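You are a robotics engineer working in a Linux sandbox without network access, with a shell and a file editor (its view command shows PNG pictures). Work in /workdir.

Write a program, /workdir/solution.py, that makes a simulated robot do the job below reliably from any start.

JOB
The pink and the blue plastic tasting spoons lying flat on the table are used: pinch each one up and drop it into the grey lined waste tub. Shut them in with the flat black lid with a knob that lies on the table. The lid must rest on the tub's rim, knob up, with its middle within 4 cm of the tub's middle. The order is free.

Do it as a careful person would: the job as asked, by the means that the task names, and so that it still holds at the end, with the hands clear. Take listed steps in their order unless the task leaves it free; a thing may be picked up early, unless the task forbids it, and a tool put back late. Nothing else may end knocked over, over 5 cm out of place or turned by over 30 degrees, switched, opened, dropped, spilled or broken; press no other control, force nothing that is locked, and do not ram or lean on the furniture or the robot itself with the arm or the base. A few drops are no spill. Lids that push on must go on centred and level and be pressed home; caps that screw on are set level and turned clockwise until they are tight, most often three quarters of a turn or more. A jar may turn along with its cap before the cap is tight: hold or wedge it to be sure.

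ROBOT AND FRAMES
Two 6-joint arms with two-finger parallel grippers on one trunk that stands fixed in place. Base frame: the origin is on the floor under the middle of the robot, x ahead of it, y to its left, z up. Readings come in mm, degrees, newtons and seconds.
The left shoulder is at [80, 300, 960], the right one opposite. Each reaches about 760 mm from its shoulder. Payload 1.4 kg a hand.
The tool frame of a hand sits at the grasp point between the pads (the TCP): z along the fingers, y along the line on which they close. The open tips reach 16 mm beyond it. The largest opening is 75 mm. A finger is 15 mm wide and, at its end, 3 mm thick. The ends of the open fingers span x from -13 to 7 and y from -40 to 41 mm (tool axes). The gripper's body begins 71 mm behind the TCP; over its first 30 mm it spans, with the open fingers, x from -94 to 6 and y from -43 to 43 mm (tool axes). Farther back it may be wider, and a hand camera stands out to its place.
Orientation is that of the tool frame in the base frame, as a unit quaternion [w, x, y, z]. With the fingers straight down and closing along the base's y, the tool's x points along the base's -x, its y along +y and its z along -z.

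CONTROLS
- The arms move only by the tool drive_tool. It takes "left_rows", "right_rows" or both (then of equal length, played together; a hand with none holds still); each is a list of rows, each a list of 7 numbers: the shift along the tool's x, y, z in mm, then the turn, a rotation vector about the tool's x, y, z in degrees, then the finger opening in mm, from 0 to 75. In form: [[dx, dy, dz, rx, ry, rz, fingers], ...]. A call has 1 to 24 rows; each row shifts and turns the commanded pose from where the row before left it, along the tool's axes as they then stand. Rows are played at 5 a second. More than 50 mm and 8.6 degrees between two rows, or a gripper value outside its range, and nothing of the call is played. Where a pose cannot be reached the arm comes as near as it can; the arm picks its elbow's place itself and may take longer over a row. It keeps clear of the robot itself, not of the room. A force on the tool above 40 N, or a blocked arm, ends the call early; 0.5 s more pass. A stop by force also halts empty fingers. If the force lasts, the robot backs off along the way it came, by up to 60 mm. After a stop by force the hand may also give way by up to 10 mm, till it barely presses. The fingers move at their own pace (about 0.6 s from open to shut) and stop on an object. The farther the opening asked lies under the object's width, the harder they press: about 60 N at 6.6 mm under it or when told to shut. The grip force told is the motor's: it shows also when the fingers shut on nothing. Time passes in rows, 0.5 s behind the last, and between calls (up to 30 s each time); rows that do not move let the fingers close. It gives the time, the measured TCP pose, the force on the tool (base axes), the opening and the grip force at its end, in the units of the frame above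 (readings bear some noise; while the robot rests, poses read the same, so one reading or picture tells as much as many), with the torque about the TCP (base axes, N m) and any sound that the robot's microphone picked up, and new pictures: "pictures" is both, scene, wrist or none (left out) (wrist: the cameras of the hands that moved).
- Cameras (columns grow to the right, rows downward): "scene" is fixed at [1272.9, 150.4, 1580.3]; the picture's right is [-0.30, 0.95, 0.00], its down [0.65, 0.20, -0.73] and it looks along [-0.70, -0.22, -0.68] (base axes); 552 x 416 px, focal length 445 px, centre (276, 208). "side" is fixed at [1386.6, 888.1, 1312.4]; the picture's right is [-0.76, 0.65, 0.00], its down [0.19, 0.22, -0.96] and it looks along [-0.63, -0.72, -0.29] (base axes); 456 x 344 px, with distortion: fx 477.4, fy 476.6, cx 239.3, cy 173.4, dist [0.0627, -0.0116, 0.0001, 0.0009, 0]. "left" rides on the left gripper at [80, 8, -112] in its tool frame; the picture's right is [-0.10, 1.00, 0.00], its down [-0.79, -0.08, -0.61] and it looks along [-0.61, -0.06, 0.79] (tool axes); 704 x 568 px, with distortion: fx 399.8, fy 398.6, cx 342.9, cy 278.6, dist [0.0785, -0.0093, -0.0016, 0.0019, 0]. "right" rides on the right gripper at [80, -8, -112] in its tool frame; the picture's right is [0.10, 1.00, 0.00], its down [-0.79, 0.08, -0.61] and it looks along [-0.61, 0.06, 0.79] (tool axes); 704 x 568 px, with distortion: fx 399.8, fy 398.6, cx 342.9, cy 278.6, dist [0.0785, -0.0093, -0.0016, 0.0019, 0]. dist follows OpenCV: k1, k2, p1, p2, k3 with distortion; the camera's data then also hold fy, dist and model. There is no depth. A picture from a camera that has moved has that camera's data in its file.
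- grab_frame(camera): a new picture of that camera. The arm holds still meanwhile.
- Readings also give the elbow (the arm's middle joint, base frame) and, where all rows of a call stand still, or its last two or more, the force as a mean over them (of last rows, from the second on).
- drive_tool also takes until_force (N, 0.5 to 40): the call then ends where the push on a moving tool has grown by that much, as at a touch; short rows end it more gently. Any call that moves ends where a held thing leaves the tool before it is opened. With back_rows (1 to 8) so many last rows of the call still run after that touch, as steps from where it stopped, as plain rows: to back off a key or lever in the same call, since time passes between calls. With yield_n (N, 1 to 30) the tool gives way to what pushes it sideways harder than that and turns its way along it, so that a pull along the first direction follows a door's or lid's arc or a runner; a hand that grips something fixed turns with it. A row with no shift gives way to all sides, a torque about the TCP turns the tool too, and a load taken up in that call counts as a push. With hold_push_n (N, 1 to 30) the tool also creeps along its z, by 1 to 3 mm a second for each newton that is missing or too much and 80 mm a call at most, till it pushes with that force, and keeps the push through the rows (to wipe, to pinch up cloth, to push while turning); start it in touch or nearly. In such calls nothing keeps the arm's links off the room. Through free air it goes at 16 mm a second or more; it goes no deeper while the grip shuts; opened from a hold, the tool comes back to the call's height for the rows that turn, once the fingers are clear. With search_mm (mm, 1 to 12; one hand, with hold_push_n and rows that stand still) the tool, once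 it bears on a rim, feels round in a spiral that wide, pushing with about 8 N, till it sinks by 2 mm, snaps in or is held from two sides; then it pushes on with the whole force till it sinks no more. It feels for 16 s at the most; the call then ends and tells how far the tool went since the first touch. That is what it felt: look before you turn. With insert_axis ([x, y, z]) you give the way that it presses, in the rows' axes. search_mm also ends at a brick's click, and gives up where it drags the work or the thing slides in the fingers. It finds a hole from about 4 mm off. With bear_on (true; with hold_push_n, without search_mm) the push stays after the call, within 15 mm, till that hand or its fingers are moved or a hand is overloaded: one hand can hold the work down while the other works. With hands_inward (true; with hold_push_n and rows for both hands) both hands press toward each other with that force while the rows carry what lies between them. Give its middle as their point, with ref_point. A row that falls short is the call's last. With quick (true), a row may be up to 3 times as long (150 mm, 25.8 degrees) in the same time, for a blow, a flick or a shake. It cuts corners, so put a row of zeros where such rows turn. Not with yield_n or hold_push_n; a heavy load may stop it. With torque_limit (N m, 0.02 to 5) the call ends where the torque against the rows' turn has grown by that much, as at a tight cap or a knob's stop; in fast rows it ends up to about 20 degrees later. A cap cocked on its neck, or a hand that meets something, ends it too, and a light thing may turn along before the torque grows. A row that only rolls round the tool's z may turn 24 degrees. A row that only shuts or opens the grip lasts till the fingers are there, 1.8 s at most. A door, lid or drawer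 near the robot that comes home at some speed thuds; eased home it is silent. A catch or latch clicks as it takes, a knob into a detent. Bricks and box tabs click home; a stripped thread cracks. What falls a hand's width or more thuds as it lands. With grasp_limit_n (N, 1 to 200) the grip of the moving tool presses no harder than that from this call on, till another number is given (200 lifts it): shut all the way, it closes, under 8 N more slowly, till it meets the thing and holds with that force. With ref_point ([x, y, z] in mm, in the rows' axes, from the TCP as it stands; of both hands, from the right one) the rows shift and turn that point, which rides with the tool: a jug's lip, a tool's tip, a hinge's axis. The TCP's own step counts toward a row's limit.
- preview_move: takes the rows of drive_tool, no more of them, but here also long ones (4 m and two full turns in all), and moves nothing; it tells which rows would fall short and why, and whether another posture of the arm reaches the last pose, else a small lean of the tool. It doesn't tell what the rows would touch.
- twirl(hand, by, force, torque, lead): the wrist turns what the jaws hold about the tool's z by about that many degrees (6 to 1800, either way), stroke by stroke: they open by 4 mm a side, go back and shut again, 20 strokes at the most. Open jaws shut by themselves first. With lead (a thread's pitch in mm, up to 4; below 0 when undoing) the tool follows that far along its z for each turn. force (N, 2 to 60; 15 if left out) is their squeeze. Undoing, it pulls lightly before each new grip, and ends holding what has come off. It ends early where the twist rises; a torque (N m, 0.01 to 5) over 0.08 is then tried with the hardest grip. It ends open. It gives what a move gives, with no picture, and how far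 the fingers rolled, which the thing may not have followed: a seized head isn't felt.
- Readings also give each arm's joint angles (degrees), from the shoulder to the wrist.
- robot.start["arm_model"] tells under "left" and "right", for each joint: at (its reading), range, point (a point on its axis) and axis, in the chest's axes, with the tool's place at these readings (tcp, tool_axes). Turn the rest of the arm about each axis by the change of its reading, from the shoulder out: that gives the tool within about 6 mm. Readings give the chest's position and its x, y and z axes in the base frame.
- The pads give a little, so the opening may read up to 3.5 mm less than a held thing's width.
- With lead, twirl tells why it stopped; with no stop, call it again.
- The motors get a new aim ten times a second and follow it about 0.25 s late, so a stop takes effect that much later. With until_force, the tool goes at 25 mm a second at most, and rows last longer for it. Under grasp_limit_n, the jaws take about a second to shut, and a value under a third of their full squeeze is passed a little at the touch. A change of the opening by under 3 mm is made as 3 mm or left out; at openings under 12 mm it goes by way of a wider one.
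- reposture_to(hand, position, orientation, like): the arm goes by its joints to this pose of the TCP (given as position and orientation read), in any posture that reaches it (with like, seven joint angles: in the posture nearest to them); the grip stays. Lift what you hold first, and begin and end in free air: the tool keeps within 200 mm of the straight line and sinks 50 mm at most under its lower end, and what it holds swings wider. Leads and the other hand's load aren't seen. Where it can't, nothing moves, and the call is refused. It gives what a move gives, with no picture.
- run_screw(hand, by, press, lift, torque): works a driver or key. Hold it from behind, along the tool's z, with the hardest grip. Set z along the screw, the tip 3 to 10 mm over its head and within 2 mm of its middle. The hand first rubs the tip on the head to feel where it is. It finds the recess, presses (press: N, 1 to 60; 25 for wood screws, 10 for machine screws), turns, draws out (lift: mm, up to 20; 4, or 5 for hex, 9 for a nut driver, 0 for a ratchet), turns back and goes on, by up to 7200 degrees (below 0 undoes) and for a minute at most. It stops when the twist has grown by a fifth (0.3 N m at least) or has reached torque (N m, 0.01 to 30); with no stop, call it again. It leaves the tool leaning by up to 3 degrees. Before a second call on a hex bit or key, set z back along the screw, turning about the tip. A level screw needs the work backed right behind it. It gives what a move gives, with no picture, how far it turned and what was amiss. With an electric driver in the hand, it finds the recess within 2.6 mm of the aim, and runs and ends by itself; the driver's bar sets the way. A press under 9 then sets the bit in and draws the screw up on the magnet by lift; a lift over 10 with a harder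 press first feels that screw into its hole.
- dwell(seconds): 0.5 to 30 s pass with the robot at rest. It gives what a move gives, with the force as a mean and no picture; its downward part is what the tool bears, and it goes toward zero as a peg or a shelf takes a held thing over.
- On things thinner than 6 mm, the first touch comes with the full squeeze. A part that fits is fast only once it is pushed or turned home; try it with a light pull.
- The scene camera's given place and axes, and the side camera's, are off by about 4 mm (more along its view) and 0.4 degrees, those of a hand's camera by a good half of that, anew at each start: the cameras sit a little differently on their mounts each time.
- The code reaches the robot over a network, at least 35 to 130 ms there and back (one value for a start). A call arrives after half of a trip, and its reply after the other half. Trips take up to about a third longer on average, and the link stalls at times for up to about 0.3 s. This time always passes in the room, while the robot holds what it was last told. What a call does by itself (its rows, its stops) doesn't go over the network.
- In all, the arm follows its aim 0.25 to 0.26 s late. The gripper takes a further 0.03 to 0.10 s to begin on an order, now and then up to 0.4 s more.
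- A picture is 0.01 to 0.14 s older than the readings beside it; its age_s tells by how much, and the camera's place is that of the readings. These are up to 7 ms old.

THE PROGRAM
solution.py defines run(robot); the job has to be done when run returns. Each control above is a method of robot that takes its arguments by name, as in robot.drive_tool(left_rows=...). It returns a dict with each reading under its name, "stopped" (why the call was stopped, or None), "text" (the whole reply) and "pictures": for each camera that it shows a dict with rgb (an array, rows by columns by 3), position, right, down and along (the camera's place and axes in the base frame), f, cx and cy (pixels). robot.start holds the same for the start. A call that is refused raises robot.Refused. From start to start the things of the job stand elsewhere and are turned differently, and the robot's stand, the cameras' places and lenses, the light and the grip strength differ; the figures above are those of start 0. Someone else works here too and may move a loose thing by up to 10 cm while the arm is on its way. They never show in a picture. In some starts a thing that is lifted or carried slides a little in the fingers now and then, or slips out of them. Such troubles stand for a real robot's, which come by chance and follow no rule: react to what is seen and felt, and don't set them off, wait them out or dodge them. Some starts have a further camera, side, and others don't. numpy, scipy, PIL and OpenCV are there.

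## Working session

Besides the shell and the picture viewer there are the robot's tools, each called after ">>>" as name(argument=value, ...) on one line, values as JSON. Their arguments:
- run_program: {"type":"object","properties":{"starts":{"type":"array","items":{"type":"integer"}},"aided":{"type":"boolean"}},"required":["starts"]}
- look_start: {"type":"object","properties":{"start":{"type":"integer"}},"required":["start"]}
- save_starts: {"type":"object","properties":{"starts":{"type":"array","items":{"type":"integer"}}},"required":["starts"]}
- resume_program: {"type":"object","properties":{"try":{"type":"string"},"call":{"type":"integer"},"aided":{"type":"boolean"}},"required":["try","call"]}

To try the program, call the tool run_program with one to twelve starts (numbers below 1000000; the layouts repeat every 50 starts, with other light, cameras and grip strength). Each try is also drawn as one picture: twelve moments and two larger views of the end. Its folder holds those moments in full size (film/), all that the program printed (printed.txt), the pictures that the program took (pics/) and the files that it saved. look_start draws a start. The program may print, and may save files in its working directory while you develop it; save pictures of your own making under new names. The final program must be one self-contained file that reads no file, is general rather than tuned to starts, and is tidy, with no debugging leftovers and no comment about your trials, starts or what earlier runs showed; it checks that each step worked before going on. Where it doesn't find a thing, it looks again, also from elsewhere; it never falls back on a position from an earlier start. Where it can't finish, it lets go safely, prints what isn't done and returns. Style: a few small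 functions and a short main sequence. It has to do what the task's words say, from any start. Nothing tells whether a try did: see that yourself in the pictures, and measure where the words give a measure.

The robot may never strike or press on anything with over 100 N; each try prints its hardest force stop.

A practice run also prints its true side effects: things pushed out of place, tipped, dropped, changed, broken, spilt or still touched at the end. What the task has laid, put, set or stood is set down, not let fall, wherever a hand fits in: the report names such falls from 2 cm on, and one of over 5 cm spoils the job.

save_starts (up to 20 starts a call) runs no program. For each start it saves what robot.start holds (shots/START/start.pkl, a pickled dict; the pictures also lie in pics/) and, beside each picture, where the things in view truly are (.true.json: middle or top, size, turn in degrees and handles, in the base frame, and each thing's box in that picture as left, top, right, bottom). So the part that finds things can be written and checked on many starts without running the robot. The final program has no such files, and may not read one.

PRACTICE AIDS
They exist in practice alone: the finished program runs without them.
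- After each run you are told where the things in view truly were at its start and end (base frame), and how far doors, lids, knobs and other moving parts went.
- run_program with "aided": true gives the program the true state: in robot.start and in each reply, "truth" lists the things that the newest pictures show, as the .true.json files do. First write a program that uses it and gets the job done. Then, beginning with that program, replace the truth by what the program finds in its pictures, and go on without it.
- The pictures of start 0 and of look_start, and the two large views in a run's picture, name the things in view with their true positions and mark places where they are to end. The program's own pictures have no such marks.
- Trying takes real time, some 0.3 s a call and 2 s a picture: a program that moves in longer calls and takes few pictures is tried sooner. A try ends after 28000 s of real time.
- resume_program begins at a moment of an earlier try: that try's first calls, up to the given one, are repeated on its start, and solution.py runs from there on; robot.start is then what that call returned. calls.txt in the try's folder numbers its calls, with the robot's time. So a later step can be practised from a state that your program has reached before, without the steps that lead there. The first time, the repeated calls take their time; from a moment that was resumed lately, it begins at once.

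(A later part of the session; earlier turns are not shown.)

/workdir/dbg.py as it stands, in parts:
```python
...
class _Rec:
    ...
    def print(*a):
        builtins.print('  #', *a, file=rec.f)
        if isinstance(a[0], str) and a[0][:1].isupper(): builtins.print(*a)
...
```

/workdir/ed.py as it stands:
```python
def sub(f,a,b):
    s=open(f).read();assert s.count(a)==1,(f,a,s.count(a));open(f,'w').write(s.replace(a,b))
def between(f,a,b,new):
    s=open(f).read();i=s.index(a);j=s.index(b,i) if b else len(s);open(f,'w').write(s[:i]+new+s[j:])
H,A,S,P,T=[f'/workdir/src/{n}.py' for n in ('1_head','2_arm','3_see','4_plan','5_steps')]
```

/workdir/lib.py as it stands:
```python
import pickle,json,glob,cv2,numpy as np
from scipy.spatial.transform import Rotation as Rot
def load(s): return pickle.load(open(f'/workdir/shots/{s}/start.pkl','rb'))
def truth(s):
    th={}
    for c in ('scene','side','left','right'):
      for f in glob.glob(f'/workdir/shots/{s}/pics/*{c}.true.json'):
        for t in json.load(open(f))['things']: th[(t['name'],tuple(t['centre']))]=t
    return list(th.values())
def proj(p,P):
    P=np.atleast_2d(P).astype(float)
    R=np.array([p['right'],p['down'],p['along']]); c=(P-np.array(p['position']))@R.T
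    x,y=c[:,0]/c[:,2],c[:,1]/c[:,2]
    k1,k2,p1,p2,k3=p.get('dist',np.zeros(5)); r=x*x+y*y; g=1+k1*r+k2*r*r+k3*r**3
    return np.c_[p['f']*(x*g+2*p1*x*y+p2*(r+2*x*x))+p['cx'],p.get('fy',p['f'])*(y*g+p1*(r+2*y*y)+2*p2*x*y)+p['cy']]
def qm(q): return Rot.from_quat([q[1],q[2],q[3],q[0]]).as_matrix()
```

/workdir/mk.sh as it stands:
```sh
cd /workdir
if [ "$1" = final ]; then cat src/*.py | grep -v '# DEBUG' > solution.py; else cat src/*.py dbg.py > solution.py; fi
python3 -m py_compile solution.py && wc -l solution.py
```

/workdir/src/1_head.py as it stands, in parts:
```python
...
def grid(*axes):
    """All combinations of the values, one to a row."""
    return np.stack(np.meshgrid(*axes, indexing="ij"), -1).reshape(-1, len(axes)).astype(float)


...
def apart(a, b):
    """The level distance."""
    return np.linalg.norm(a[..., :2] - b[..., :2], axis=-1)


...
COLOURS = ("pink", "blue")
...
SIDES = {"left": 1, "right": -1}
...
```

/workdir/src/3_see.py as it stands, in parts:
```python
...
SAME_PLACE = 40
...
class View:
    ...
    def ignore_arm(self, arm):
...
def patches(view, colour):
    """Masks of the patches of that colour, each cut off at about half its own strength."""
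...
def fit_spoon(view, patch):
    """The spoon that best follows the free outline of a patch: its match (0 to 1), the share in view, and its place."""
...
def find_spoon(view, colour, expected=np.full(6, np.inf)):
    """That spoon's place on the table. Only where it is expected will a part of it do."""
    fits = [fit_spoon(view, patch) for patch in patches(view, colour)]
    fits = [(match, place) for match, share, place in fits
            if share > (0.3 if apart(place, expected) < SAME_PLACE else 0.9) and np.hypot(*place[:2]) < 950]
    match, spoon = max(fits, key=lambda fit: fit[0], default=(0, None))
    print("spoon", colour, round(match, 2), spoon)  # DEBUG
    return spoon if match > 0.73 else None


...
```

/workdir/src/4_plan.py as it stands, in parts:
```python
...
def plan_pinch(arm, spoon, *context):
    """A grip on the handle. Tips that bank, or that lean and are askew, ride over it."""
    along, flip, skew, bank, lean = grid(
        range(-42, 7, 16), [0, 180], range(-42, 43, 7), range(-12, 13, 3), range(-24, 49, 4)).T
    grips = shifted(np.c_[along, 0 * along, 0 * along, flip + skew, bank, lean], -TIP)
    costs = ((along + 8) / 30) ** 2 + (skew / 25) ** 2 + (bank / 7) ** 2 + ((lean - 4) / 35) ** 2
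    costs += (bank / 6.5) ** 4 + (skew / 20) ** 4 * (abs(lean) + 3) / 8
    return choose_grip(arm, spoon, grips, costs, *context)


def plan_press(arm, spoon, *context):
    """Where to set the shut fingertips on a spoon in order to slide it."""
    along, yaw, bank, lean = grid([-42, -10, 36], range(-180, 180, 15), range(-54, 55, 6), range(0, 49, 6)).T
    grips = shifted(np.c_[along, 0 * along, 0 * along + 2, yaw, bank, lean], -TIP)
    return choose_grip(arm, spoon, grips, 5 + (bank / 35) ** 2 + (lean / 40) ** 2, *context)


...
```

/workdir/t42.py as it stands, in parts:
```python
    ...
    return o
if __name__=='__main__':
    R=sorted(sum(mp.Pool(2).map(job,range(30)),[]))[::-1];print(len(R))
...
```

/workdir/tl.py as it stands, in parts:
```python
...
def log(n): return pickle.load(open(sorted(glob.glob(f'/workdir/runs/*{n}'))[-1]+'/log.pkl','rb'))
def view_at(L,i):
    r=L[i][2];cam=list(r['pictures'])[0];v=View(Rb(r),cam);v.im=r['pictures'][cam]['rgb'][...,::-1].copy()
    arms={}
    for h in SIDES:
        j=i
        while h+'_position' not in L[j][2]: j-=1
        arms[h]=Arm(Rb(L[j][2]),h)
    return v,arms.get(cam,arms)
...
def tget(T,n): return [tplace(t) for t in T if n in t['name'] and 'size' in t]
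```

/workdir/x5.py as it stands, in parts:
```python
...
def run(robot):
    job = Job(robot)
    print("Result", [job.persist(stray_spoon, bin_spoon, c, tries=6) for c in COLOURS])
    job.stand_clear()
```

```bash
cd /workdir && grep -E "choice|Slide|Trouble|TRUE|Pinch|spoon pink" runs/027_start86/trace.txt | cut -c1-200 | head -70
```

```text
9 grab_frame scene TRUE spoon [481.0, 158.0, 752.0] -132.0 0; TRUE e tub [494.0, -46.0, 810.0] 45.0 0; TRUE spoon [603.0, 276.0, 752.0] -42.0 0; TRUE r lid [767.0, -298.0, 774.0] 23.0 0; TRUE spoon [4
  # spoon pink 0.86 [ 511.9  151.6  749.9 -130.4    0.    -0. ]
  # choice [np.float64(0.0), np.float64(5.0)] [280.   0. 750.  45.   0.   0.]
  # spoon pink 0.93 [ 484.2  151.7  751.8 -136.6    1.7    1.5]
  # spoon pink 0 None
  # Trouble: the pink spoon is not where it was seen
23 grab_frame scene TRUE spoon [562.0, 148.0, 752.0] -135.0 0;
  # spoon pink 0.89 [ 589.1  140.7  749.8 -134.2    0.    -0. ]
  # choice [np.float64(3.1), np.float64(5.2)] [280.   0. 750.  45.   0.   0.]
  # spoon pink 0.79 [ 566.   142.1  752.8 -140.     0.1    0.6]
  # spoon pink 0.91 [ 564.8  143.1  753.7 -140.4    1.2    0.9]
  # Pinch pink left [-26. 166.  -3.  20.] 7.3
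  # Trouble: left it on purpose
60 grab_frame scene TRUE spoon [455.0, 93.0, 752.0] -134.0 0;
  # spoon pink 0.62 [ 485.    85.5  749.9 -132.2    0.    -0. ]
  # spoon pink 0.45 [453.4  91.8 749.9  35.8  -0.    0. ]
  # spoon pink 0 None
  # spoon pink 0 None
  # spoon pink 0 None
  # spoon pink 0 None
  # spoon pink 0 None
  # spoon pink 0 None
  # spoon pink 0 None
  # spoon pink 0.02 [ 478.5 -231.2  725.1  321.5   -4.6   -1.4]
  # Trouble: the pink spoon is not to be seen
  # spoon pink 0.61 [ 484.9   85.2  749.9 -132.5    0.    -0. ]
  # spoon pink 0.42 [ 498.8  132.   749.9 -132.1    0.    -0. ]
  # spoon pink 0 None
  # spoon pink 0 None
  # spoon pink 0 None
  # spoon pink 0 None
  # spoon pink 0 None
  # spoon pink 0 None
  # spoon pink 0 None
  # spoon pink 0.03 [ 485.1 -243.3  731.9  112.4    3.5   -0.7]
  # Trouble: the pink spoon is not to be seen
  # spoon pink 0.63 [ 484.8   85.2  749.9 -132.2    0.    -0. ]
  # spoon pink 0.42 [453.1  91.3 749.9  36.8  -0.    0. ]
  # spoon pink 0 None
  # spoon pink 0.9 [ 460.3   67.9  755.2 -139.2    1.9    1.2]
  # choice [np.float64(3.7), np.float64(5.3)] [280.   0. 750.  45.   0.   0.]
  # spoon pink 0.92 [ 457.6   89.   748.3 -138.1   -1.6    1.7]
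  # spoon pink 0.9 [ 454.9   90.9  747.4 -137.8    1.    -0.6]
  # Trouble: the pink spoon is not in the left hand
139 grab_frame scene TRUE spoon [459.0, 84.0, 752.0] -138.0 0;
  # spoon pink 0.51 [492.   80.3 749.9  45.5  -0.    0. ]
  # spoon pink 0.46 [455.   88.8 749.8  21.4  -0.    0. ]
  # spoon pink 0 None
  # spoon pink 0.91 [ 464.1   57.4  754.6 -142.7    1.4    0.9]
  # choice [np.float64(11.6), np.float64(5.5)] [280.   0. 750.  45.   0.   0.]
  # spoon pink 0.85 [447.5  96.6 756.8 226.1  -1.1   0.2]
  # choice [np.float64(1.3), np.float64(5.0)] [280.   0. 750.  45.   0.   0.]
  # spoon pink 0.95 [ 458.3   70.7  756.3 -142.2    1.2   -0.2]
  # spoon pink 0.95 [ 459.3   70.8  753.8 -142.4    1.     1.3]
  # Pinch pink left [  6. 187.  -3.   0.] 5.8
189 grab_frame scene TRUE spoon [510.0, -42.0, 940.0] 100.0 47; TRUE e tub [499.0, -53.0, 810.0] 43.0 0;
191 grab_frame scene TRUE spoon [507.0, -62.0, 946.0] 99.0 48;
198 grab_frame scene TRUE spoon [438.0, -96.0, 756.0] 107.0 0;
  # choice [np.float64(0.4), np.float64(5.0)] [280.   0. 750.  45.   0.   0.]
  # Pinch blue left [-10.   0.   0.  24.] 6.1
  # Trouble: left it on purpose
235 grab_frame scene TRUE spoon [447.0, 142.0, 752.0] -19.0 0;
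  # choice [np.float64(2.1), np.float64(5.0)] [280.   0. 750.  45.   0.   0.]
  # Pinch blue left [-26.  14.  -3.   4.] 7.0
268 grab_frame scene TRUE spoon [519.0, -39.0, 955.0] -81.0 42;
275 grab_frame scene TRUE spoon [484.0, -58.0, 756.0] -76.0 0;
```

```bash
cd /workdir && sed -n '/^60 grab/,/not to be seen/p' runs/027_start86/trace.txt | grep grab | cut -c1-40 | tr '\n' ';'; cat pics.py; sed -n '/^116 /,/^139 /p' runs/027_start86/trace.txt | cut -c1-150
```

```text
60 grab_frame scene TRUE spoon [455.0, 9;61 grab_frame scene;62 grab_frame side;64 grab_frame left;66 grab_frame left;68 grab_frame left;70 grab_frame left;73 grab_frame right;75 grab_frame right;77 grab_frame right;79 grab_frame right;import pickle,sys,cv2,numpy as np,glob
run=sorted(glob.glob(f'/workdir/runs/*{sys.argv[1]}'))[-1];L=pickle.load(open(run+'/log.pkl','rb'))
if len(sys.argv)==2: print(run,[(i,*r['pictures']) for i,(n,k,r) in enumerate(L) if r.get('pictures')]);sys.exit()
ims=[]
for a in sys.argv[2:]:
    p=list(L[int(a)][2]['pictures'].values())[0];im=cv2.resize(p['rgb'][...,::-1],(480,380),interpolation=cv2.INTER_AREA);cv2.putText(im,a,(5,20),0,.6,(0,255,255),2);ims.append(im)
n=min(3,len(ims)) if len(ims)!=4 else 2
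while len(ims)%n: ims.append(ims[0]*0)
cv2.imwrite('/workdir/v/a.png',np.vstack([np.hstack(ims[i:i+n]) for i in range(0,len(ims),n)]))
116 grab_frame left
  # spoon pink 0.9 [ 454.9   90.9  747.4 -137.8    1.    -0.6]
117 t=179 l n=5 [488.3 130.4 769.8  56.3  -3.6 -19.9] w=37.5 g=0 F=[7.8, 0.7, -1.6] 
118 t=180 l n=3 [487.5 127.4 774.3  56.4  -3.3 -19.8] w=37.4 g=0 F=[3.4, 0.5, -1.4] 
119 t=181 l n=3 [488.3 126.7 776.9  56.2  -3.6 -19.8] w=37.4 g=0 F=[0.9, 0.6, -1.8] 
120 t=183 l n=5 [494.1 125.6 776.1  56.3  -4.9 -19.2] w=37.4 g=0 F=[-0.9, 1.5, 0.4] 
121 t=184 l n=4 [495.2 125.1 774.7  56.1  -5.2 -19. ] w=37.4 g=0 F=[-3.4, 1.2, 1.3] 
122 t=185 l n=4 [496.  124.9 769.1  56.2  -5.6 -18.9] w=37.4 g=0 F=[2.2, 0.0, 2.0] 
123 t=187 l n=4 [496.1 125.1 768.6  56.2  -5.6 -18.9] w=37.5 g=0 F=[-3.6, 1.2, 3.4] 
124 t=188 l n=4 [496.4 124.7 768.   56.2  -5.6 -18.9] w=37.5 g=0 F=[-3.1, 0.3, 5.4] 
125 grab_frame left
126 t=190 l n=3 [493.6 126.1 767.9  56.4  -5.  -19.3] w=24.6 g=0 F=[1.1, 0.5, 4.1] 
127 t=191 l n=3 [492.2 126.4 767.6  56.2  -4.7 -19.5] w=18.6 g=1 F=[-6.7, 2.1, 4.3] 
128 t=192 l n=3 [492.3 126.4 767.6  56.6  -4.8 -19.8] w=14.7 g=0 F=[0.4, 1.7, 5.2] 
129 t=193 l n=3 [494.9 125.2 768.7  56.5  -5.1 -19.9] w=6.6 g=0 F=[-2.5, 1.8, 5.3] 
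130 t=194 l n=3 [495.3 124.6 768.3  56.4  -5.3 -19.7] w=14.5 g=0 F=[1.5, 1.6, 5.0] 
131 t=196 l n=3 [497.  123.8 768.4  56.4  -6.  -19.8] w=0.0 g=46 F=[1.5, 2.1, 4.6] 
  # Trouble: the pink spoon is not in the left hand
132 t=197 l n=3 [496.7 123.8 769.   56.4  -5.9 -19.8] w=0.0 g=46 F=[2.2, 0.6, 3.1] 
133 t=198 l n=3 [496.3 123.7 769.7  56.4  -5.8 -20. ] w=0.0 g=46 F=[0.9, 0.4, 0.9] 
134 t=199 l n=3 [495.1 123.2 770.3  56.3  -5.6 -19.7] w=0.0 g=46 F=[1.8, -0.2, 0.4] 
135 t=200 l n=3 [491.8 123.8 773.7  56.1  -4.7 -19.7] w=0.0 g=46 F=[6.9, -0.2, -2.3] 
136 t=203 l n=8 [492.  131.2 821.9  56.2  -3.7 -20. ] w=0.0 g=46 F=[-7.9, -0.1, -0.8] 
137 t=205 l n=8 [386.6 149.8 962.4  56.1  -4.8 -19.5] w=0.0 g=46 F=[5.1, -0.5, 2.1] 
138 t=209 l n=16 [308.1 561.2 961.   46.    0.2   9.9] w=0.0 g=46 F=[6.2, 6.7, 1.9] 
139 grab_frame scene TRUE spoon [459.0, 84.0, 752.0] -138.0 0;
```

```bash
cd /workdir && python3 pics.py 027_start86 61 62 64 66 68 125
```

```text
(no output)
```

View /workdir/v/a.png

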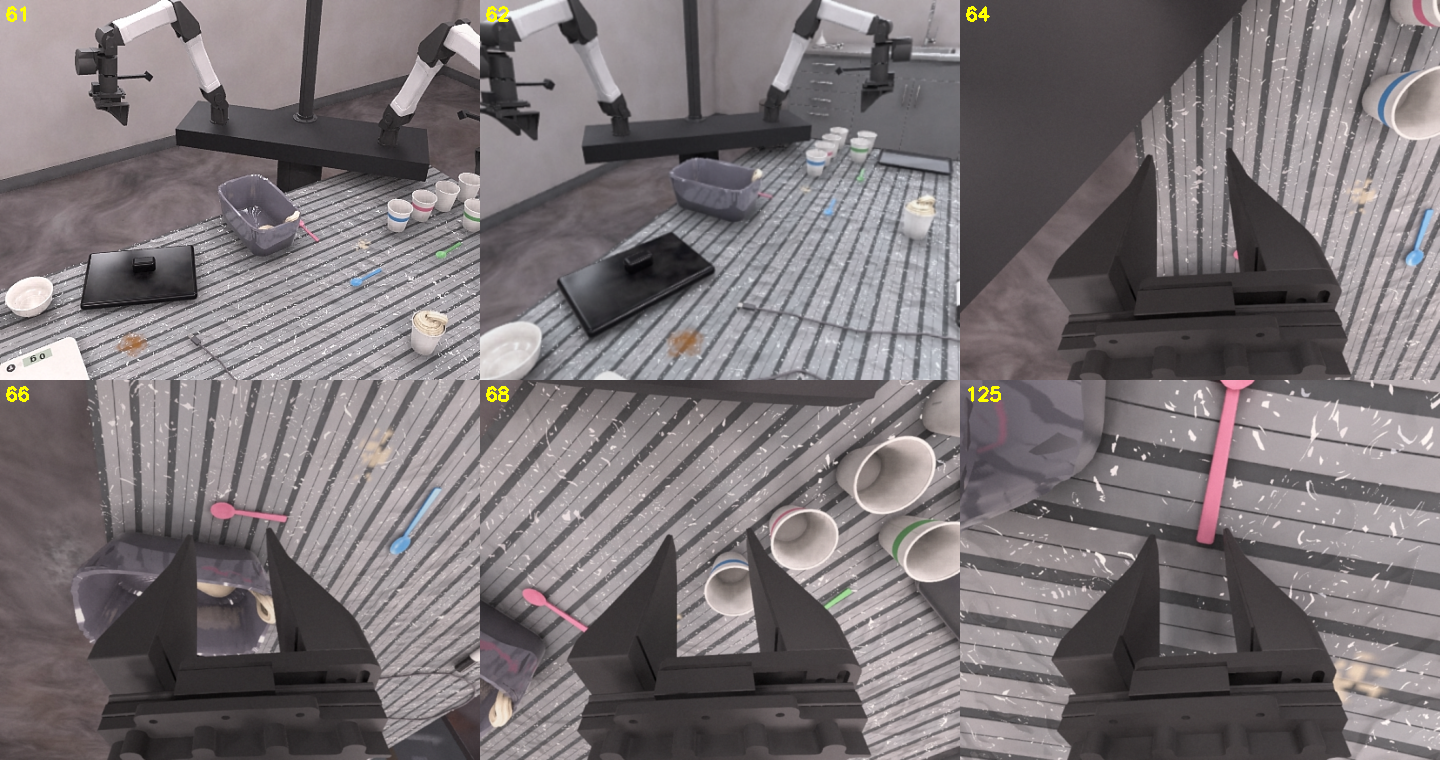

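```bash
cd /workdir && cat > t57.py <<'E'
from tl import *
import multiprocessing as mp
def job(run):
    L=pickle.load(open(run+'/log.pkl','rb'));o=[];tub=None
    for i,(n,k,r) in enumerate(L):
        if n!='grab_frame' or not r.get('truth'): continue
        cam=k['camera']
        t=tget(r['truth'],'tub')
        if t: tub=t[0]
        if cam not in SIDES and i%3: continue
        v,a=view_at(L,i)
        if cam in SIDES: v.ignore_arm(a)
        sp=tget(r['truth'],'spoon')
        for c in COLOURS:
            for p in patches(v,c):
                m,s,pl=fit_spoon(v,p);d=min([apart(pl,q) for q in sp],default=999)
                if m>0.6 and s>0.3: o.append((run[-11:],i,cam,c,round(m,2),round(float(s),2),int(d)))
    return o
if __name__=='__main__':
    runs=sorted(glob.glob('runs/02[1267]_*'))
    R=sum(mp.Pool(2).map(job,runs),[]);pickle.dump(R,open('t57.pkl','wb'))
    print(len(R))
    for r in R:
        if r[6]>60: print(r)
E
timeout 550 python3 t57.py | tail -50
```

```text
('22_start162', 154, 'right', 'pink', np.float64(0.81), 0.47, 525)
('22_start163', 94, 'right', 'blue', np.float64(0.7), 1.0, 954)
('22_start163', 97, 'right', 'pink', np.float64(0.72), 1.0, 894)
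('22_start163', 98, 'right', 'pink', np.float64(0.69), 1.0, 972)
('22_start163', 101, 'right', 'blue', np.float64(0.8), 1.0, 338)
('22_start163', 119, 'right', 'pink', np.float64(0.6), 1.0, 939)
('22_start163', 122, 'right', 'pink', np.float64(0.72), 1.0, 976)
('22_start163', 123, 'right', 'pink', np.float64(0.66), 1.0, 1023)
('22_start163', 127, 'right', 'pink', np.float64(0.66), 1.0, 885)
('22_start163', 127, 'right', 'pink', np.float64(0.65), 1.0, 423)
('22_start163', 165, 'right', 'blue', np.float64(0.61), 0.33, 312)
('22_start163', 172, 'right', 'blue', np.float64(0.74), 0.35, 234)
('22_start165', 14, 'left', 'blue', np.float64(0.88), 0.33, 117)
('22_start174', 63, 'left', 'pink', np.float64(0.7), 0.32, 124)
('22_start174', 102, 'right', 'pink', np.float64(0.68), 1.0, 1022)
('22_start174', 103, 'right', 'pink', np.float64(0.68), 1.0, 982)
('22_start176', 59, 'left', 'blue', np.float64(0.74), 0.48, 100)
('22_start176', 88, 'right', 'pink', np.float64(0.71), 1.0, 1256)
('22_start176', 88, 'right', 'blue', np.float64(0.66), 1.0, 944)
('22_start176', 89, 'right', 'pink', np.float64(0.7), 1.0, 1254)
('22_start176', 89, 'right', 'blue', np.float64(0.69), 1.0, 948)
('22_start176', 95, 'right', 'pink', np.float64(0.69), 1.0, 1174)
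('22_start176', 95, 'right', 'pink', np.float64(0.62), 1.0, 533)
('026_start81', 33, 'left', 'pink', np.float64(0.63), 0.3, 155)
('026_start81', 105, 'left', 'pink', np.float64(0.78), 1.0, 96)
('026_start81', 111, 'left', 'pink', np.float64(0.75), 1.0, 83)
('026_start81', 267, 'left', 'pink', np.float64(0.76), 0.43, 185)
('026_start81', 271, 'left', 'pink', np.float64(0.9), 0.33, 173)
('026_start85', 46, 'left', 'pink', np.float64(0.8), 0.43, 127)
('026_start85', 102, 'left', 'pink', np.float64(0.78), 0.43, 127)
('026_start85', 157, 'left', 'pink', np.float64(0.8), 0.43, 124)
('026_start85', 213, 'left', 'pink', np.float64(0.77), 0.41, 130)
('026_start85', 213, 'left', 'pink', np.float64(0.61), 0.33, 215)
('026_start85', 331, 'left', 'pink', np.float64(0.68), 0.33, 418)
('026_start85', 378, 'left', 'pink', np.float64(0.61), 1.0, 891)
('026_start85', 416, 'left', 'pink', np.float64(0.71), 1.0, 465)
('026_start86', 28, 'left', 'blue', np.float64(0.7), 0.46, 100)
('026_start86', 28, 'left', 'blue', np.float64(0.67), 0.51, 86)
('026_start86', 41, 'left', 'blue', np.float64(0.83), 0.43, 85)
('026_start86', 216, 'scene', 'blue', np.float64(0.75), 1.0, 166)
('026_start88', 122, 'left', 'blue', np.float64(0.74), 0.43, 378)
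('027_start81', 130, 'left', 'blue', np.float64(0.65), 1.0, 129)
('027_start81', 130, 'left', 'blue', np.float64(0.61), 1.0, 511)
('027_start81', 137, 'left', 'blue', np.float64(0.69), 0.86, 787)
('027_start85', 47, 'left', 'pink', np.float64(0.67), 0.57, 78)
('027_start86', 66, 'left', 'pink', np.float64(0.66), 0.48, 221)
('027_start86', 75, 'right', 'blue', np.float64(0.72), 0.33, 230)
('027_start86', 89, 'left', 'pink', np.float64(0.83), 0.33, 217)
('027_start86', 96, 'right', 'blue', np.float64(0.68), 0.33, 231)
('027_start86', 108, 'left', 'pink', np.float64(0.62), 0.55, 223)
```

```bash
cd /workdir && python3 - <<'E'
import pickle,numpy as np
R=pickle.load(open('t57.pkl','rb'))
for lo,hi in ((.3,.5),(.5,.6),(.6,.7),(.7,.8),(.8,.9),(.9,1.1)):
    S=[r for r in R if lo<r[5]<=hi and r[4]>.73]
    print(lo,hi,'good',sum(r[6]<=60 for r in S),'bad',sum(r[6]>60 for r in S))
for r in R:
    if r[6]>60 and r[4]>.73 and r[5]>.55: print(*r)
print([r for r in R if r[0]=='027_start86' and 60<r[1]<70])
E
```

```text
0.3 0.5 good 23 bad 18
0.5 0.6 good 16 bad 1
0.6 0.7 good 15 bad 1
0.7 0.8 good 21 bad 0
0.8 0.9 good 29 bad 0
0.9 1.1 good 425 bad 8
21_start119 86 left blue 0.74 0.64 202
22_start150 36 scene pink 0.75 1.0 194
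22_start157 165 right blue 0.74 1.0 945
22_start157 168 right blue 0.76 0.99 968
22_start157 169 right blue 0.75 0.97 944
22_start163 101 right blue 0.8 1.0 338
026_start81 105 left pink 0.78 1.0 96
026_start81 111 left pink 0.75 1.0 83
026_start86 216 scene blue 0.75 1.0 166
[('027_start86', 64, 'left', 'blue', np.float64(0.91), 0.71, 54), ('027_start86', 66, 'left', 'pink', np.float64(0.89), 0.79, 25), ('027_start86', 66, 'left', 'pink', np.float64(0.66), 0.48, 221), ('027_start86', 66, 'left', 'blue', np.float64(0.65), 1.0, 43), ('027_start86', 68, 'left', 'pink', np.float64(0.91), 0.76, 18)]
```

```bash
cd /workdir && python3 - <<'E'
from ed import *
sub(S,"< SAME_PLACE else 0.9)","< SAME_PLACE else 0.68)")
sub(S,"Only where it is expected will a part of it do.","Only where it is expected will a small part of it do.")
sub(P,"range(-42, 7, 16), [0, 180]","[-36, -24, -10, 6], [0, 180]")
sub(P,"grid([-42, -10, 36]","grid([-36, -10, 36]")
E
sh mk.sh; awk 'length>120' src/*.py | grep -v DEBUG
```

```text
1005 solution.py
    """The cheapest grip on a spoon: with the hand clear of the table, unlike those tried and near the one it is like."""
```

>>> run_program(starts=[30,33,34,39,62,57,63,75,59,64], aided=true)

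```text
start 30: the program ran to its end; ended at 413 s after 279 calls; force stops 0; side effects: none; picture: runs/028_start30/film.png
truly, at the start (base frame, mm): tasting spoon middle [380.0, -2.0, 752.0], turned -141.0 degrees; lined waste tub middle [579.0, -39.0, 810.0], turned 45.0 degrees; tasting spoon middle [472.0, 200.0, 752.0], turned -174.0 degrees; chocolate hopper lid middle [774.0, -307.0, 774.0], turned 179.0 degrees; blue striped paper cup middle [329.0, 315.0, 786.0], turned 105.0 degrees; pink striped paper cup middle [258.0, 385.0, 786.0], turned 55.0 degrees; tasting spoon middle [397.0, 461.0, 752.0], turned -40.0 degrees; paper cup middle [187.0, 456.0, 786.0], turned 5.0 degrees; small white ice cream cup middle [753.0, 378.0, 804.0], turned -100.0 degrees; paper cup middle [120.0, 530.0, 786.0], turned -45.0 degrees; paper cup middle [198.0, 608.0, 786.0], turned 155.0 degrees; serving tray middle [357.0, 711.0, 758.0], turned -43.0 degrees
truly, at the end (base frame, mm): tasting spoon middle [547.0, -76.0, 756.0], turned -25.0 degrees; lined waste tub middle [580.0, -38.0, 810.0], turned 45.0 degrees; tasting spoon middle [613.0, -51.0, 756.0], turned -162.0 degrees; chocolate hopper lid middle [579.0, -47.0, 884.0], turned 135.0 degrees; green striped paper cup middle [265.0, 534.0, 786.0], turned -155.0 degrees; paper cup middle [198.0, 608.0, 786.0], turned 155.0 degrees; paper cup middle [187.0, 456.0, 786.0], turned 5.0 degrees; tasting spoon middle [397.0, 461.0, 752.0], turned -40.0 degrees; pink striped paper cup middle [258.0, 385.0, 786.0], turned 55.0 degrees; paper cup middle [120.0, 530.0, 786.0], turned -45.0 degrees; serving tray middle [357.0, 711.0, 758.0], turned -43.0 degrees; blue striped paper cup middle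 [329.0, 315.0, 786.0], turned 105.0 degrees; sponge middle [481.0, 877.0, 766.0]
truly, parts that move: kitchen scale tare button slides from 0 (shut) to 2 (open) mm: -0 at the start, -0 to -0 on the way, -0 at the end
Pinch pink left [-10.   0.   0.   0.] 6.4
Pinch blue left [-10. 180.   0.   4.] 7.0
Drag [inf 11.] [  68.     5.    32.2 -179.8    0.    40. ] [-60. -20.]
Drag [11. 10.] [  55.9   -5.1   33.2 -180.5    0.    32. ] [-20. -20.]
Carry right 9 [180.   0.  52.] 5
Knob right 59.4 [ 4.9 -0.1  7. ] 0.82
Trouble: the lid is not in the right hand
Carry right 9 [180.   0.  52.] 5
Knob right 59.6 [5.8 0.6 7. ] 0.8
Carry right 1 [-90.  -0.  32.] 0
Knob right 31.7 [5.1 6.8 8.1] 0.69
Done: both spoons are in the tub and the lid is on it.
calls 280

start 33: the program ran to its end; ended at 255 s after 169 calls; force stops 0; side effects: none; picture: runs/028_start33/film.png
truly, at the start (base frame, mm): tasting spoon middle [358.0, 85.0, 752.0], turned 128.0 degrees; lined waste tub middle [608.0, -7.0, 810.0], turned 45.0 degrees; tasting spoon middle [498.0, 273.0, 752.0], turned -25.0 degrees; chocolate hopper lid middle [743.0, -231.0, 774.0], turned -130.0 degrees; blue striped paper cup middle [329.0, 315.0, 786.0], turned 105.0 degrees; pink striped paper cup middle [258.0, 385.0, 786.0], turned 55.0 degrees; tasting spoon middle [397.0, 461.0, 752.0], turned -40.0 degrees; paper cup middle [187.0, 456.0, 786.0], turned 5.0 degrees; green striped paper cup middle [265.0, 534.0, 786.0], turned -155.0 degrees; paper cup middle [120.0, 530.0, 786.0], turned -45.0 degrees; small white ice cream cup middle [753.0, 378.0, 804.0], turned -100.0 degrees; paper cup middle [198.0, 608.0, 786.0], turned 155.0 degrees; serving tray middle [357.0, 711.0,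 758.0], turned -43.0 degrees
truly, at the end (base frame, mm): tasting spoon middle [641.0, -20.0, 756.0], turned -168.0 degrees; lined waste tub middle [608.0, -7.0, 810.0], turned 45.0 degrees; tasting spoon middle [545.0, -19.0, 756.0], turned 71.0 degrees; chocolate hopper lid middle [590.0, -9.0, 883.0], turned -43.0 degrees; green striped paper cup middle [265.0, 534.0, 786.0], turned -155.0 degrees; paper cup middle [198.0, 608.0, 786.0], turned 155.0 degrees; paper cup middle [187.0, 456.0, 786.0], turned 5.0 degrees; pink striped paper cup middle [258.0, 385.0, 786.0], turned 55.0 degrees; tasting spoon middle [397.0, 461.0, 752.0], turned -40.0 degrees; paper cup middle [120.0, 530.0, 786.0], turned -45.0 degrees; serving tray middle [357.0, 711.0, 758.0], turned -43.0 degrees; blue striped paper cup middle [329.0, 315.0, 786.0], turned 105.0 degrees
Pinch pink left [-10. 180.   0.   4.] 6.7
Pinch blue left [-10.   0.   0.   4.] 6.4
Drag [inf  8.] [  54.2  -59.2   33.2 -225.     0.    32. ] [-60. -80.]
Carry right 2 [90.  0. 48.] 0
Knob right 31.7 [ 1.  -0.5  1.8] 0.9
Done: both spoons are in the tub and the lid is on it.
calls 170

start 34: the program ran to its end; ended at 312 s after 209 calls; force stops 0; side effects: none; picture: runs/028_start34/film.png
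truly, at the start (base frame, mm): tasting spoon middle [516.0, 229.0, 752.0], turned -14.0 degrees; lined waste tub middle [543.0, 41.0, 810.0], turned 0.0 degrees; tasting spoon middle [783.0, 312.0, 752.0], turned -131.0 degrees; chocolate hopper lid middle [597.0, -306.0, 774.0], turned -171.0 degrees; sundae bowl middle [540.0, -570.0, 773.0], turned -90.0 degrees; blue striped paper cup middle [755.0, 440.0, 786.0], turned 60.0 degrees; pink striped paper cup middle [755.0, 540.0, 786.0], turned 10.0 degrees; sundae bowl middle [540.0, -705.0, 773.0], turned -90.0 degrees
truly, at the end (base frame, mm): tasting spoon middle [533.0, 47.0, 766.0], turned -4.0 degrees; lined waste tub middle [543.0, 41.0, 810.0], turned 0.0 degrees; tasting spoon middle [529.0, 47.0, 769.0], turned -176.0 degrees; chocolate hopper lid middle [528.0, 48.0, 883.0], turned -89.0 degrees; sundae bowl middle [540.0, -570.0, 773.0], turned -90.0 degrees; sundae bowl middle [540.0, -705.0, 773.0], turned -90.0 degrees
truly, parts that move: kitchen scale tare button slides from 0 (shut) to 2 (open) mm: -0 at the start, -0 to -0 on the way, -0 at the end
Pinch pink left [-10.   0.   0.   4.] 6.1
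Slide blue left [36. 30. 42.  0.] [-140.  -20.]
Pinch blue left [-10. 180.  -3.  28.] 6.5
Drag [7. 3.] [  39.3   -4.9   34.3 -190.5    0.     8. ] [-40. -20.]
Carry right 2 [90.  0. 44.] 0
Knob right 31.9 [1.7 0.8 1.2] 0.93
Done: both spoons are in the tub and the lid is on it.
calls 210

start 39: the program ran to its end; ended at 343 s after 226 calls; force stops 0; side effects: none; picture: runs/028_start39/film.png
truly, at the start (base frame, mm): tasting spoon middle [336.0, 140.0, 752.0], turned 61.0 degrees; lined waste tub middle [489.0, 12.0, 810.0], turned 45.0 degrees; tasting spoon middle [621.0, 195.0, 752.0], turned -123.0 degrees; chocolate hopper lid middle [713.0, -247.0, 774.0], turned -51.0 degrees; blue striped paper cup middle [364.0, 350.0, 786.0], turned 105.0 degrees; pink striped paper cup middle [293.0, 421.0, 786.0], turned 55.0 degrees; tasting spoon middle [433.0, 496.0, 752.0], turned -40.0 degrees; small white ice cream cup middle [788.0, 414.0, 804.0], turned -100.0 degrees
truly, at the end (base frame, mm): tasting spoon middle [492.0, 4.0, 756.0], turned -17.0 degrees; lined waste tub middle [489.0, 13.0, 810.0], turned 45.0 degrees; tasting spoon middle [542.0, 3.0, 760.0], turned 49.0 degrees; chocolate hopper lid middle [481.0, 5.0, 883.0], turned -42.0 degrees; pink striped paper cup middle [293.0, 421.0, 786.0], turned 55.0 degrees; blue striped paper cup middle [364.0, 350.0, 786.0], turned 105.0 degrees
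Pinch pink left [-10.   0.   0.   4.] 6.7
Slide blue left [-10. 120.   0.  24.] [-20.  60.]
Pinch blue left [-10.   7.   3.   0.] 6.7
Drag [8. 3.] [ -63.   -20.1   33.2 -300.6   -0.    32. ] [-80.   0.]
Carry right 1 [90.  0. 36.] 0
Knob right 31.7 [5.1 6.1 7.7] 0.76
Done: both spoons are in the tub and the lid is on it.
calls 227

start 62: the program ran to its end; ended at 265 s after 178 calls; force stops 0; side effects: none; picture: runs/028_start62/film.png
truly, at the start (base frame, mm): tasting spoon middle [345.0, 156.0, 752.0], turned -177.0 degrees; lined waste tub middle [615.0, 120.0, 810.0], turned 45.0 degrees; tasting spoon middle [447.0, 285.0, 752.0], turned 123.0 degrees; chocolate hopper lid middle [774.0, -187.0, 774.0], turned -126.0 degrees; blue striped paper cup middle [329.0, 385.0, 786.0], turned 105.0 degrees; pink striped paper cup middle [258.0, 456.0, 786.0], turned 55.0 degrees; tasting spoon middle [397.0, 532.0, 752.0], turned -40.0 degrees; paper cup middle [187.0, 527.0, 786.0], turned 5.0 degrees; small white ice cream cup middle [753.0, 449.0, 804.0], turned -100.0 degrees; paper cup middle [120.0, 601.0, 786.0], turned -45.0 degrees; paper cup middle [198.0, 679.0, 786.0], turned 155.0 degrees
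truly, at the end (base frame, mm): tasting spoon middle [660.0, 101.0, 756.0], turned -145.0 degrees; lined waste tub middle [615.0, 120.0, 810.0], turned 45.0 degrees; tasting spoon middle [657.0, 164.0, 770.0], turned -167.0 degrees; chocolate hopper lid middle [612.0, 108.0, 883.0], turned -49.0 degrees; green striped paper cup middle [265.0, 605.0, 786.0], turned -155.0 degrees; pink striped paper cup middle [258.0, 456.0, 786.0], turned 55.0 degrees; paper cup middle [187.0, 527.0, 786.0], turned 5.0 degrees; tasting spoon middle [397.0, 532.0, 752.0], turned -40.0 degrees; blue striped paper cup middle [329.0, 385.0, 786.0], turned 105.0 degrees; paper cup middle [198.0, 679.0, 786.0], turned 155.0 degrees; paper cup middle [120.0, 601.0, 786.0], turned -45.0 degrees; serving tray middle [357.0, 781.0, 758.0], turned -43.0 degrees
Pinch pink left [-10. 180.   0.   4.] 7.0
Pinch blue left [-10. 180.   0.   4.] 7.0
Drag [inf 13.] [  55.8  -60.5   32.2 -223.9    0.    40. ] [-120.  -40.]
Carry right 9 [90.  0. 52.] 0
Knob right 31.8 [-0.1 -0.6  0.2] 1.0
Done: both spoons are in the tub and the lid is on it.
calls 179

start 57: the program ran to its end; ended at 290 s after 205 calls; force stops 0; side effects: none; picture: runs/028_start57/film.png
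truly, at the start (base frame, mm): tasting spoon middle [255.0, 147.0, 752.0], turned -150.0 degrees; lined waste tub middle [552.0, -21.0, 810.0], turned 45.0 degrees; tasting spoon middle [461.0, 198.0, 752.0], turned -144.0 degrees; chocolate hopper lid middle [742.0, -188.0, 774.0], turned 51.0 degrees; blue striped paper cup middle [293.0, 350.0, 786.0], turned 105.0 degrees; tasting spoon middle [362.0, 496.0, 752.0], turned -40.0 degrees; pink striped paper cup middle [223.0, 421.0, 786.0], turned 55.0 degrees; paper cup middle [152.0, 491.0, 786.0], turned 5.0 degrees; green striped paper cup middle [230.0, 569.0, 786.0], turned -155.0 degrees; small white ice cream cup middle [718.0, 414.0, 804.0], turned -100.0 degrees; paper cup middle [85.0, 566.0, 786.0], turned -45.0 degrees; paper cup middle [163.0, 643.0, 786.0], turned 155.0 degrees
truly, at the end (base frame, mm): tasting spoon middle [589.0, -32.0, 756.0], turned -165.0 degrees; lined waste tub middle [552.0, -21.0, 810.0], turned 45.0 degrees; tasting spoon middle [592.0, -36.0, 761.0], turned -135.0 degrees; chocolate hopper lid middle [550.0, -25.0, 884.0], turned 137.0 degrees; green striped paper cup middle [230.0, 569.0, 786.0], turned -155.0 degrees; tasting spoon middle [362.0, 496.0, 752.0], turned -40.0 degrees; pink striped paper cup middle [223.0, 421.0, 786.0], turned 55.0 degrees; paper cup middle [163.0, 643.0, 786.0], turned 155.0 degrees; paper cup middle [152.0, 491.0, 786.0], turned 5.0 degrees; blue striped paper cup middle [293.0, 350.0, 786.0], turned 105.0 degrees; serving tray middle [322.0, 746.0, 758.0], turned -43.0 degrees; paper cup middle [85.0, 566.0, 786.0], turned -45.0 degrees
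truly, parts that move: kitchen scale tare button slides from 0 (shut) to 2 (open) mm: -0 at the start, -0 to -0 on the way, -0 at the end
Pinch pink left [-10. 180.   0.  -8.] 6.8
Pinch blue left [-10. 180.   0.   4.] 6.8
Drag [inf 15.] [-64.3  59.   33.2 -42.9  -0.   32. ] [-60. -80.]
Drag [7. 3.] [-61.6  18.4  33.8 -64.5  -0.   24. ] [-20. -40.]
Carry right 1 [-90.  -0.  32.] 0
Knob right 32.0 [ 1.1 -1.4  2.5] 0.89
Done: both spoons are in the tub and the lid is on it.
calls 206

start 63: the program ran to its end; ended at 304 s after 203 calls; force stops 0; side effects: none; picture: runs/028_start63/film.png
truly, at the start (base frame, mm): tasting spoon middle [277.0, 64.0, 752.0], turned -95.0 degrees; lined waste tub middle [552.0, -20.0, 810.0], turned 45.0 degrees; tasting spoon middle [354.0, 261.0, 752.0], turned -160.0 degrees; chocolate hopper lid middle [756.0, -264.0, 774.0], turned -14.0 degrees; blue striped paper cup middle [329.0, 385.0, 786.0], turned 105.0 degrees; pink striped paper cup middle [258.0, 456.0, 786.0], turned 55.0 degrees; tasting spoon middle [397.0, 532.0, 752.0], turned -40.0 degrees; paper cup middle [187.0, 527.0, 786.0], turned 5.0 degrees; small white ice cream cup middle [753.0, 449.0, 804.0], turned -100.0 degrees; paper cup middle [120.0, 601.0, 786.0], turned -45.0 degrees
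truly, at the end (base frame, mm): tasting spoon middle [540.0, -57.0, 756.0], turned -3.0 degrees; lined waste tub middle [553.0, -20.0, 810.0], turned 45.0 degrees; tasting spoon middle [547.0, -29.0, 756.0], turned 170.0 degrees; chocolate hopper lid middle [547.0, -22.0, 884.0], turned -47.0 degrees; green striped paper cup middle [265.0, 605.0, 786.0], turned -155.0 degrees; pink striped paper cup middle [258.0, 456.0, 786.0], turned 55.0 degrees; paper cup middle [187.0, 527.0, 786.0], turned 5.0 degrees; tasting spoon middle [397.0, 532.0, 752.0], turned -40.0 degrees; paper cup middle [198.0, 679.0, 786.0], turned 155.0 degrees; blue striped paper cup middle [329.0, 385.0, 786.0], turned 105.0 degrees; paper cup middle [120.0, 601.0, 786.0], turned -45.0 degrees; serving tray middle [357.0, 781.0, 758.0], turned -43.0 degrees
Pinch pink left [-10.   0.   0.   4.] 7.0
Pinch blue left [-10. 180.   0.   4.] 6.6
Drag [19. 14.] [ -67.6   -7.4   32.2 -342.4   -0.    40. ] [-40.   0.]
Carry right 12 [ 0.  0. 52.] 15
Knob right 60.1 [-0.4 -1.2 -1. ] 0.91
Carry right 1 [90.  0. 36.] 0
Knob right 31.7 [1.8 1.3 2. ] 0.66
Done: both spoons are in the tub and the lid is on it.
calls 204

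start 75: the program ran to its end; ended at 298 s after 185 calls; force stops 0; side effects: none; picture: runs/028_start75/film.png
truly, at the start (base frame, mm): tasting spoon middle [308.0, 194.0, 752.0], turned -51.0 degrees; lined waste tub middle [584.0, -46.0, 810.0], turned 45.0 degrees; tasting spoon middle [540.0, 241.0, 752.0], turned -149.0 degrees; chocolate hopper lid middle [740.0, -346.0, 774.0], turned 52.0 degrees; blue striped paper cup middle [329.0, 315.0, 786.0], turned 105.0 degrees; pink striped paper cup middle [258.0, 385.0, 786.0], turned 55.0 degrees; tasting spoon middle [397.0, 461.0, 752.0], turned -40.0 degrees; paper cup middle [187.0, 456.0, 786.0], turned 5.0 degrees; green striped paper cup middle [265.0, 534.0, 786.0], turned -155.0 degrees; small white ice cream cup middle [753.0, 378.0, 804.0], turned -100.0 degrees; paper cup middle [120.0, 530.0, 786.0], turned -45.0 degrees; paper cup middle [198.0, 608.0, 786.0], turned 155.0 degrees; serving tray middle [357.0, 711.0, 758.0], turned -43.0 degrees
truly, at the end (base frame, mm): tasting spoon middle [555.0, -66.0, 756.0], turned -4.0 degrees; lined waste tub middle [584.0, -46.0, 810.0], turned 45.0 degrees; tasting spoon middle [598.0, -53.0, 760.0], turned 174.0 degrees; chocolate hopper lid middle [582.0, -50.0, 884.0], turned 132.0 degrees; green striped paper cup middle [265.0, 534.0, 786.0], turned -155.0 degrees; paper cup middle [198.0, 608.0, 786.0], turned 155.0 degrees; paper cup middle [187.0, 456.0, 786.0], turned 5.0 degrees; tasting spoon middle [397.0, 461.0, 752.0], turned -40.0 degrees; pink striped paper cup middle [258.0, 385.0, 786.0], turned 55.0 degrees; paper cup middle [120.0, 530.0, 786.0], turned -45.0 degrees; serving tray middle [357.0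, 711.0, 758.0], turned -43.0 degrees; blue striped paper cup middle [329.0, 315.0, 786.0], turned 105.0 degrees; sponge middle [481.0, 877.0, 766.0]
Elsewhere [  1.7 -49.7   2.5   8.5]
Elsewhere [  8.5 -43.    1.9   2.9]
Pinch pink left [-10.   0.   0.   4.] 6.5
Pinch blue left [-10. 180.   0.   8.] 6.5
Drag [9. 4.] [-63.1  50.1  33.2 -58.5  -0.   32. ] [-60.   0.]
Carry right 2 [-90.  -0.  44.] 0
Knob right 31.6 [-1.   0.3 -0.9] 0.9
Done: both spoons are in the tub and the lid is on it.
calls 186

start 59: the program ran to its end; ended at 310 s after 202 calls; force stops 0; side effects: none; picture: runs/028_start59/film.png
truly, at the start (base frame, mm): tasting spoon middle [225.0, 126.0, 752.0], turned 9.0 degrees; lined waste tub middle [555.0, -22.0, 810.0], turned 45.0 degrees; tasting spoon middle [509.0, 176.0, 752.0], turned -171.0 degrees; chocolate hopper lid middle [754.0, -233.0, 774.0], turned 45.0 degrees; blue striped paper cup middle [293.0, 350.0, 786.0], turned 105.0 degrees; tasting spoon middle [362.0, 496.0, 752.0], turned -40.0 degrees; pink striped paper cup middle [223.0, 421.0, 786.0], turned 55.0 degrees; paper cup middle [152.0, 491.0, 786.0], turned 5.0 degrees; green striped paper cup middle [230.0, 569.0, 786.0], turned -155.0 degrees; small white ice cream cup middle [718.0, 414.0, 804.0], turned -100.0 degrees; paper cup middle [85.0, 566.0, 786.0], turned -45.0 degrees; paper cup middle [163.0, 643.0, 786.0], turned 155.0 degrees
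truly, at the end (base frame, mm): lined waste tub middle [555.0, -22.0, 810.0], turned 45.0 degrees; tasting spoon middle [561.0, -30.0, 759.0], turned 141.0 degrees; chocolate hopper lid middle [559.0, -27.0, 884.0], turned 136.0 degrees; green striped paper cup middle [230.0, 569.0, 786.0], turned -155.0 degrees; tasting spoon middle [362.0, 496.0, 752.0], turned -40.0 degrees; pink striped paper cup middle [223.0, 421.0, 786.0], turned 55.0 degrees; paper cup middle [163.0, 643.0, 786.0], turned 155.0 degrees; paper cup middle [152.0, 491.0, 786.0], turned 5.0 degrees; blue striped paper cup middle [293.0, 350.0, 786.0], turned 105.0 degrees; serving tray middle [322.0, 746.0, 758.0], turned -43.0 degrees; paper cup middle [85.0, 566.0, 786.0], turned -45.0 degrees; sponge middle [445.0, 912.0, 766.0]
truly, parts that move: kitchen scale tare button slides from 0 (shut) to 2 (open) mm: -0 at the start, -0 to -0 on the way, -0 at the end
Pinch pink left [-10.   0.   0. -20.] 6.2
Pinch blue left [-10. 180.   0.   8.] 6.9
Drag [inf  5.] [-26.6  79.5  32.2 -34.6  -0.   40. ] [-120.  -80.]
Carry right 1 [-90.  -0.  36.] 0
Knob right 31.7 [-0.1 -0.   0.1] 0.87
Trouble: the lid is not in the right hand
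Carry right 1 [-90.  -0.  36.] 0
Knob right 31.7 [-0.8  0.6 -0.9] 0.84
Done: both spoons are in the tub and the lid is on it.
calls 203

start 64: the program ran to its end; ended at 307 s after 214 calls; force stops 0; side effects: none; picture: runs/028_start64/film.png
truly, at the start (base frame, mm): tasting spoon middle [413.0, 102.0, 752.0], turned 112.0 degrees; lined waste tub middle [530.0, -22.0, 810.0], turned 45.0 degrees; tasting spoon middle [357.0, 219.0, 752.0], turned 38.0 degrees; chocolate hopper lid middle [767.0, -235.0, 774.0], turned -100.0 degrees; blue striped paper cup middle [329.0, 385.0, 786.0], turned 105.0 degrees; pink striped paper cup middle [258.0, 456.0, 786.0], turned 55.0 degrees; tasting spoon middle [397.0, 532.0, 752.0], turned -40.0 degrees; paper cup middle [187.0, 527.0, 786.0], turned 5.0 degrees; green striped paper cup middle [265.0, 605.0, 786.0], turned -155.0 degrees; small white ice cream cup middle [753.0, 449.0, 804.0], turned -100.0 degrees; paper cup middle [120.0, 601.0, 786.0], turned -45.0 degrees
truly, at the end (base frame, mm): lined waste tub middle [530.0, -22.0, 810.0], turned 45.0 degrees; tasting spoon middle [565.0, 18.0, 770.0], turned 8.0 degrees; chocolate hopper lid middle [526.0, -25.0, 884.0], turned -42.0 degrees; green striped paper cup middle [265.0, 605.0, 786.0], turned -155.0 degrees; pink striped paper cup middle [258.0, 456.0, 786.0], turned 55.0 degrees; paper cup middle [187.0, 527.0, 786.0], turned 5.0 degrees; tasting spoon middle [397.0, 532.0, 752.0], turned -40.0 degrees; blue striped paper cup middle [329.0, 385.0, 786.0], turned 105.0 degrees; paper cup middle [120.0, 601.0, 786.0], turned -45.0 degrees
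truly, parts that move: kitchen scale tare button slides from 0 (shut) to 2 (open) mm: -0 at the start, -0 to -0 on the way, -0 at the end
Pinch pink left [  6. 180.   0.  28.] 5.8
Pinch blue left [-10.   0.   0.   4.] 6.4
Drag [inf  6.] [  12.3  -72.7   32.2 -253.5    0.    40. ] [-80. -60.]
Carry right 2 [90.  0. 48.] 0
Knob right 31.7 [5.7 0.  5.6] 0.8
Trouble: the lid is not in the right hand
Carry right 3 [90.  0. 52.] 0
Knob right 31.5 [ 3.2 -0.3  6.3] 0.86
Done: both spoons are in the tub and the lid is on it.
calls 215
```

```bash
cd /workdir; for s in 59 64; do echo == $s; grep -E "TRUE" runs/028_start$s/trace.txt | cut -c1-170 | tail -n +2; done; echo == 75; grep -E "TRUE|spoon pink|Elsewhere|choice" runs/028_start75/trace.txt | head -14 | cut -c1-160
```

```text
== 59
37 grab_frame scene TRUE spoon [527.0, -36.0, 968.0] 8.0 63;
43 grab_frame scene TRUE spoon [596.0, -34.0, 756.0] 22.0 179;
78 grab_frame scene TRUE spoon [528.0, -36.0, 952.0] -162.0 47;
83 grab_frame scene TRUE spoon [561.0, -30.0, 759.0] 141.0 4;
134 grab_frame scene TRUE r lid [666.0, -281.0, 774.0] 62.0 0;
160 grab_frame scene TRUE r lid [668.0, -312.0, 774.0] 63.0 0;
183 grab_frame scene TRUE r lid [560.0, -26.0, 941.0] 136.0 5;
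201 grab_frame scene TRUE r lid [559.0, -27.0, 884.0] 136.0 3;
== 64
38 grab_frame scene TRUE spoon [535.0, 11.0, 942.0] -160.0 12;
44 grab_frame scene TRUE spoon [554.0, -73.0, 756.0] -141.0 179;
78 grab_frame scene TRUE spoon [541.0, 12.0, 960.0] 20.0 40;
84 grab_frame scene TRUE spoon [565.0, 18.0, 770.0] 8.0 180;
134 grab_frame scene TRUE r lid [698.0, -279.0, 774.0] -94.0 0;
165 grab_frame scene TRUE r lid [703.0, -303.0, 774.0] -88.0 0;
196 grab_frame scene TRUE r lid [526.0, -41.0, 920.0] -44.0 2;
213 grab_frame scene TRUE r lid [526.0, -25.0, 884.0] -42.0 3;
== 75
9 grab_frame scene TRUE spoon [308.0, 194.0, 752.0] -51.0 0; TRUE e tub [584.0, -46.0, 810.0] 45.0 0; TRUE spoon [540.0, 241.0, 752.0] -149.0 0; TRUE r lid [740
  # spoon pink 0.92 [311.2 194.8 749.9 308.6  -0.    0. ]
  # choice [np.float64(0.0), np.float64(5.0)] [170.   0. 750.  45.   0.   0.]
  # spoon pink 0.91 [299.4 193.4 754.  312.6  -0.9  -1.5]
  # spoon pink 0.91 [312.9 145.1 752.4 317.2  -2.9  -0.4]
  # Elsewhere [  1.7 -49.7   2.5   8.5]
23 grab_frame scene TRUE spoon [328.0, 102.0, 752.0] -43.0 0;
  # choice [np.float64(0.0), np.float64(5.0)] [170.   0. 750.  45.   0.   0.]
  # spoon pink 0.91 [321.4 102.1 754.3 320.1  -2.1  -1.1]
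  # Elsewhere [  8.5 -43.    1.9   2.9]
  # choice [np.float64(0.0), np.float64(5.0)] [170.   0. 750.  45.   0.   0.]
  # spoon pink 0.91 [318.8 102.2 754.5 320.1   0.2  -1.8]
  # spoon pink 0.91 [318.7 103.7 755.5 320.1  -1.2  -2.9]
61 grab_frame scene TRUE spoon [555.0, -61.0, 959.0] 5.0 53;
```

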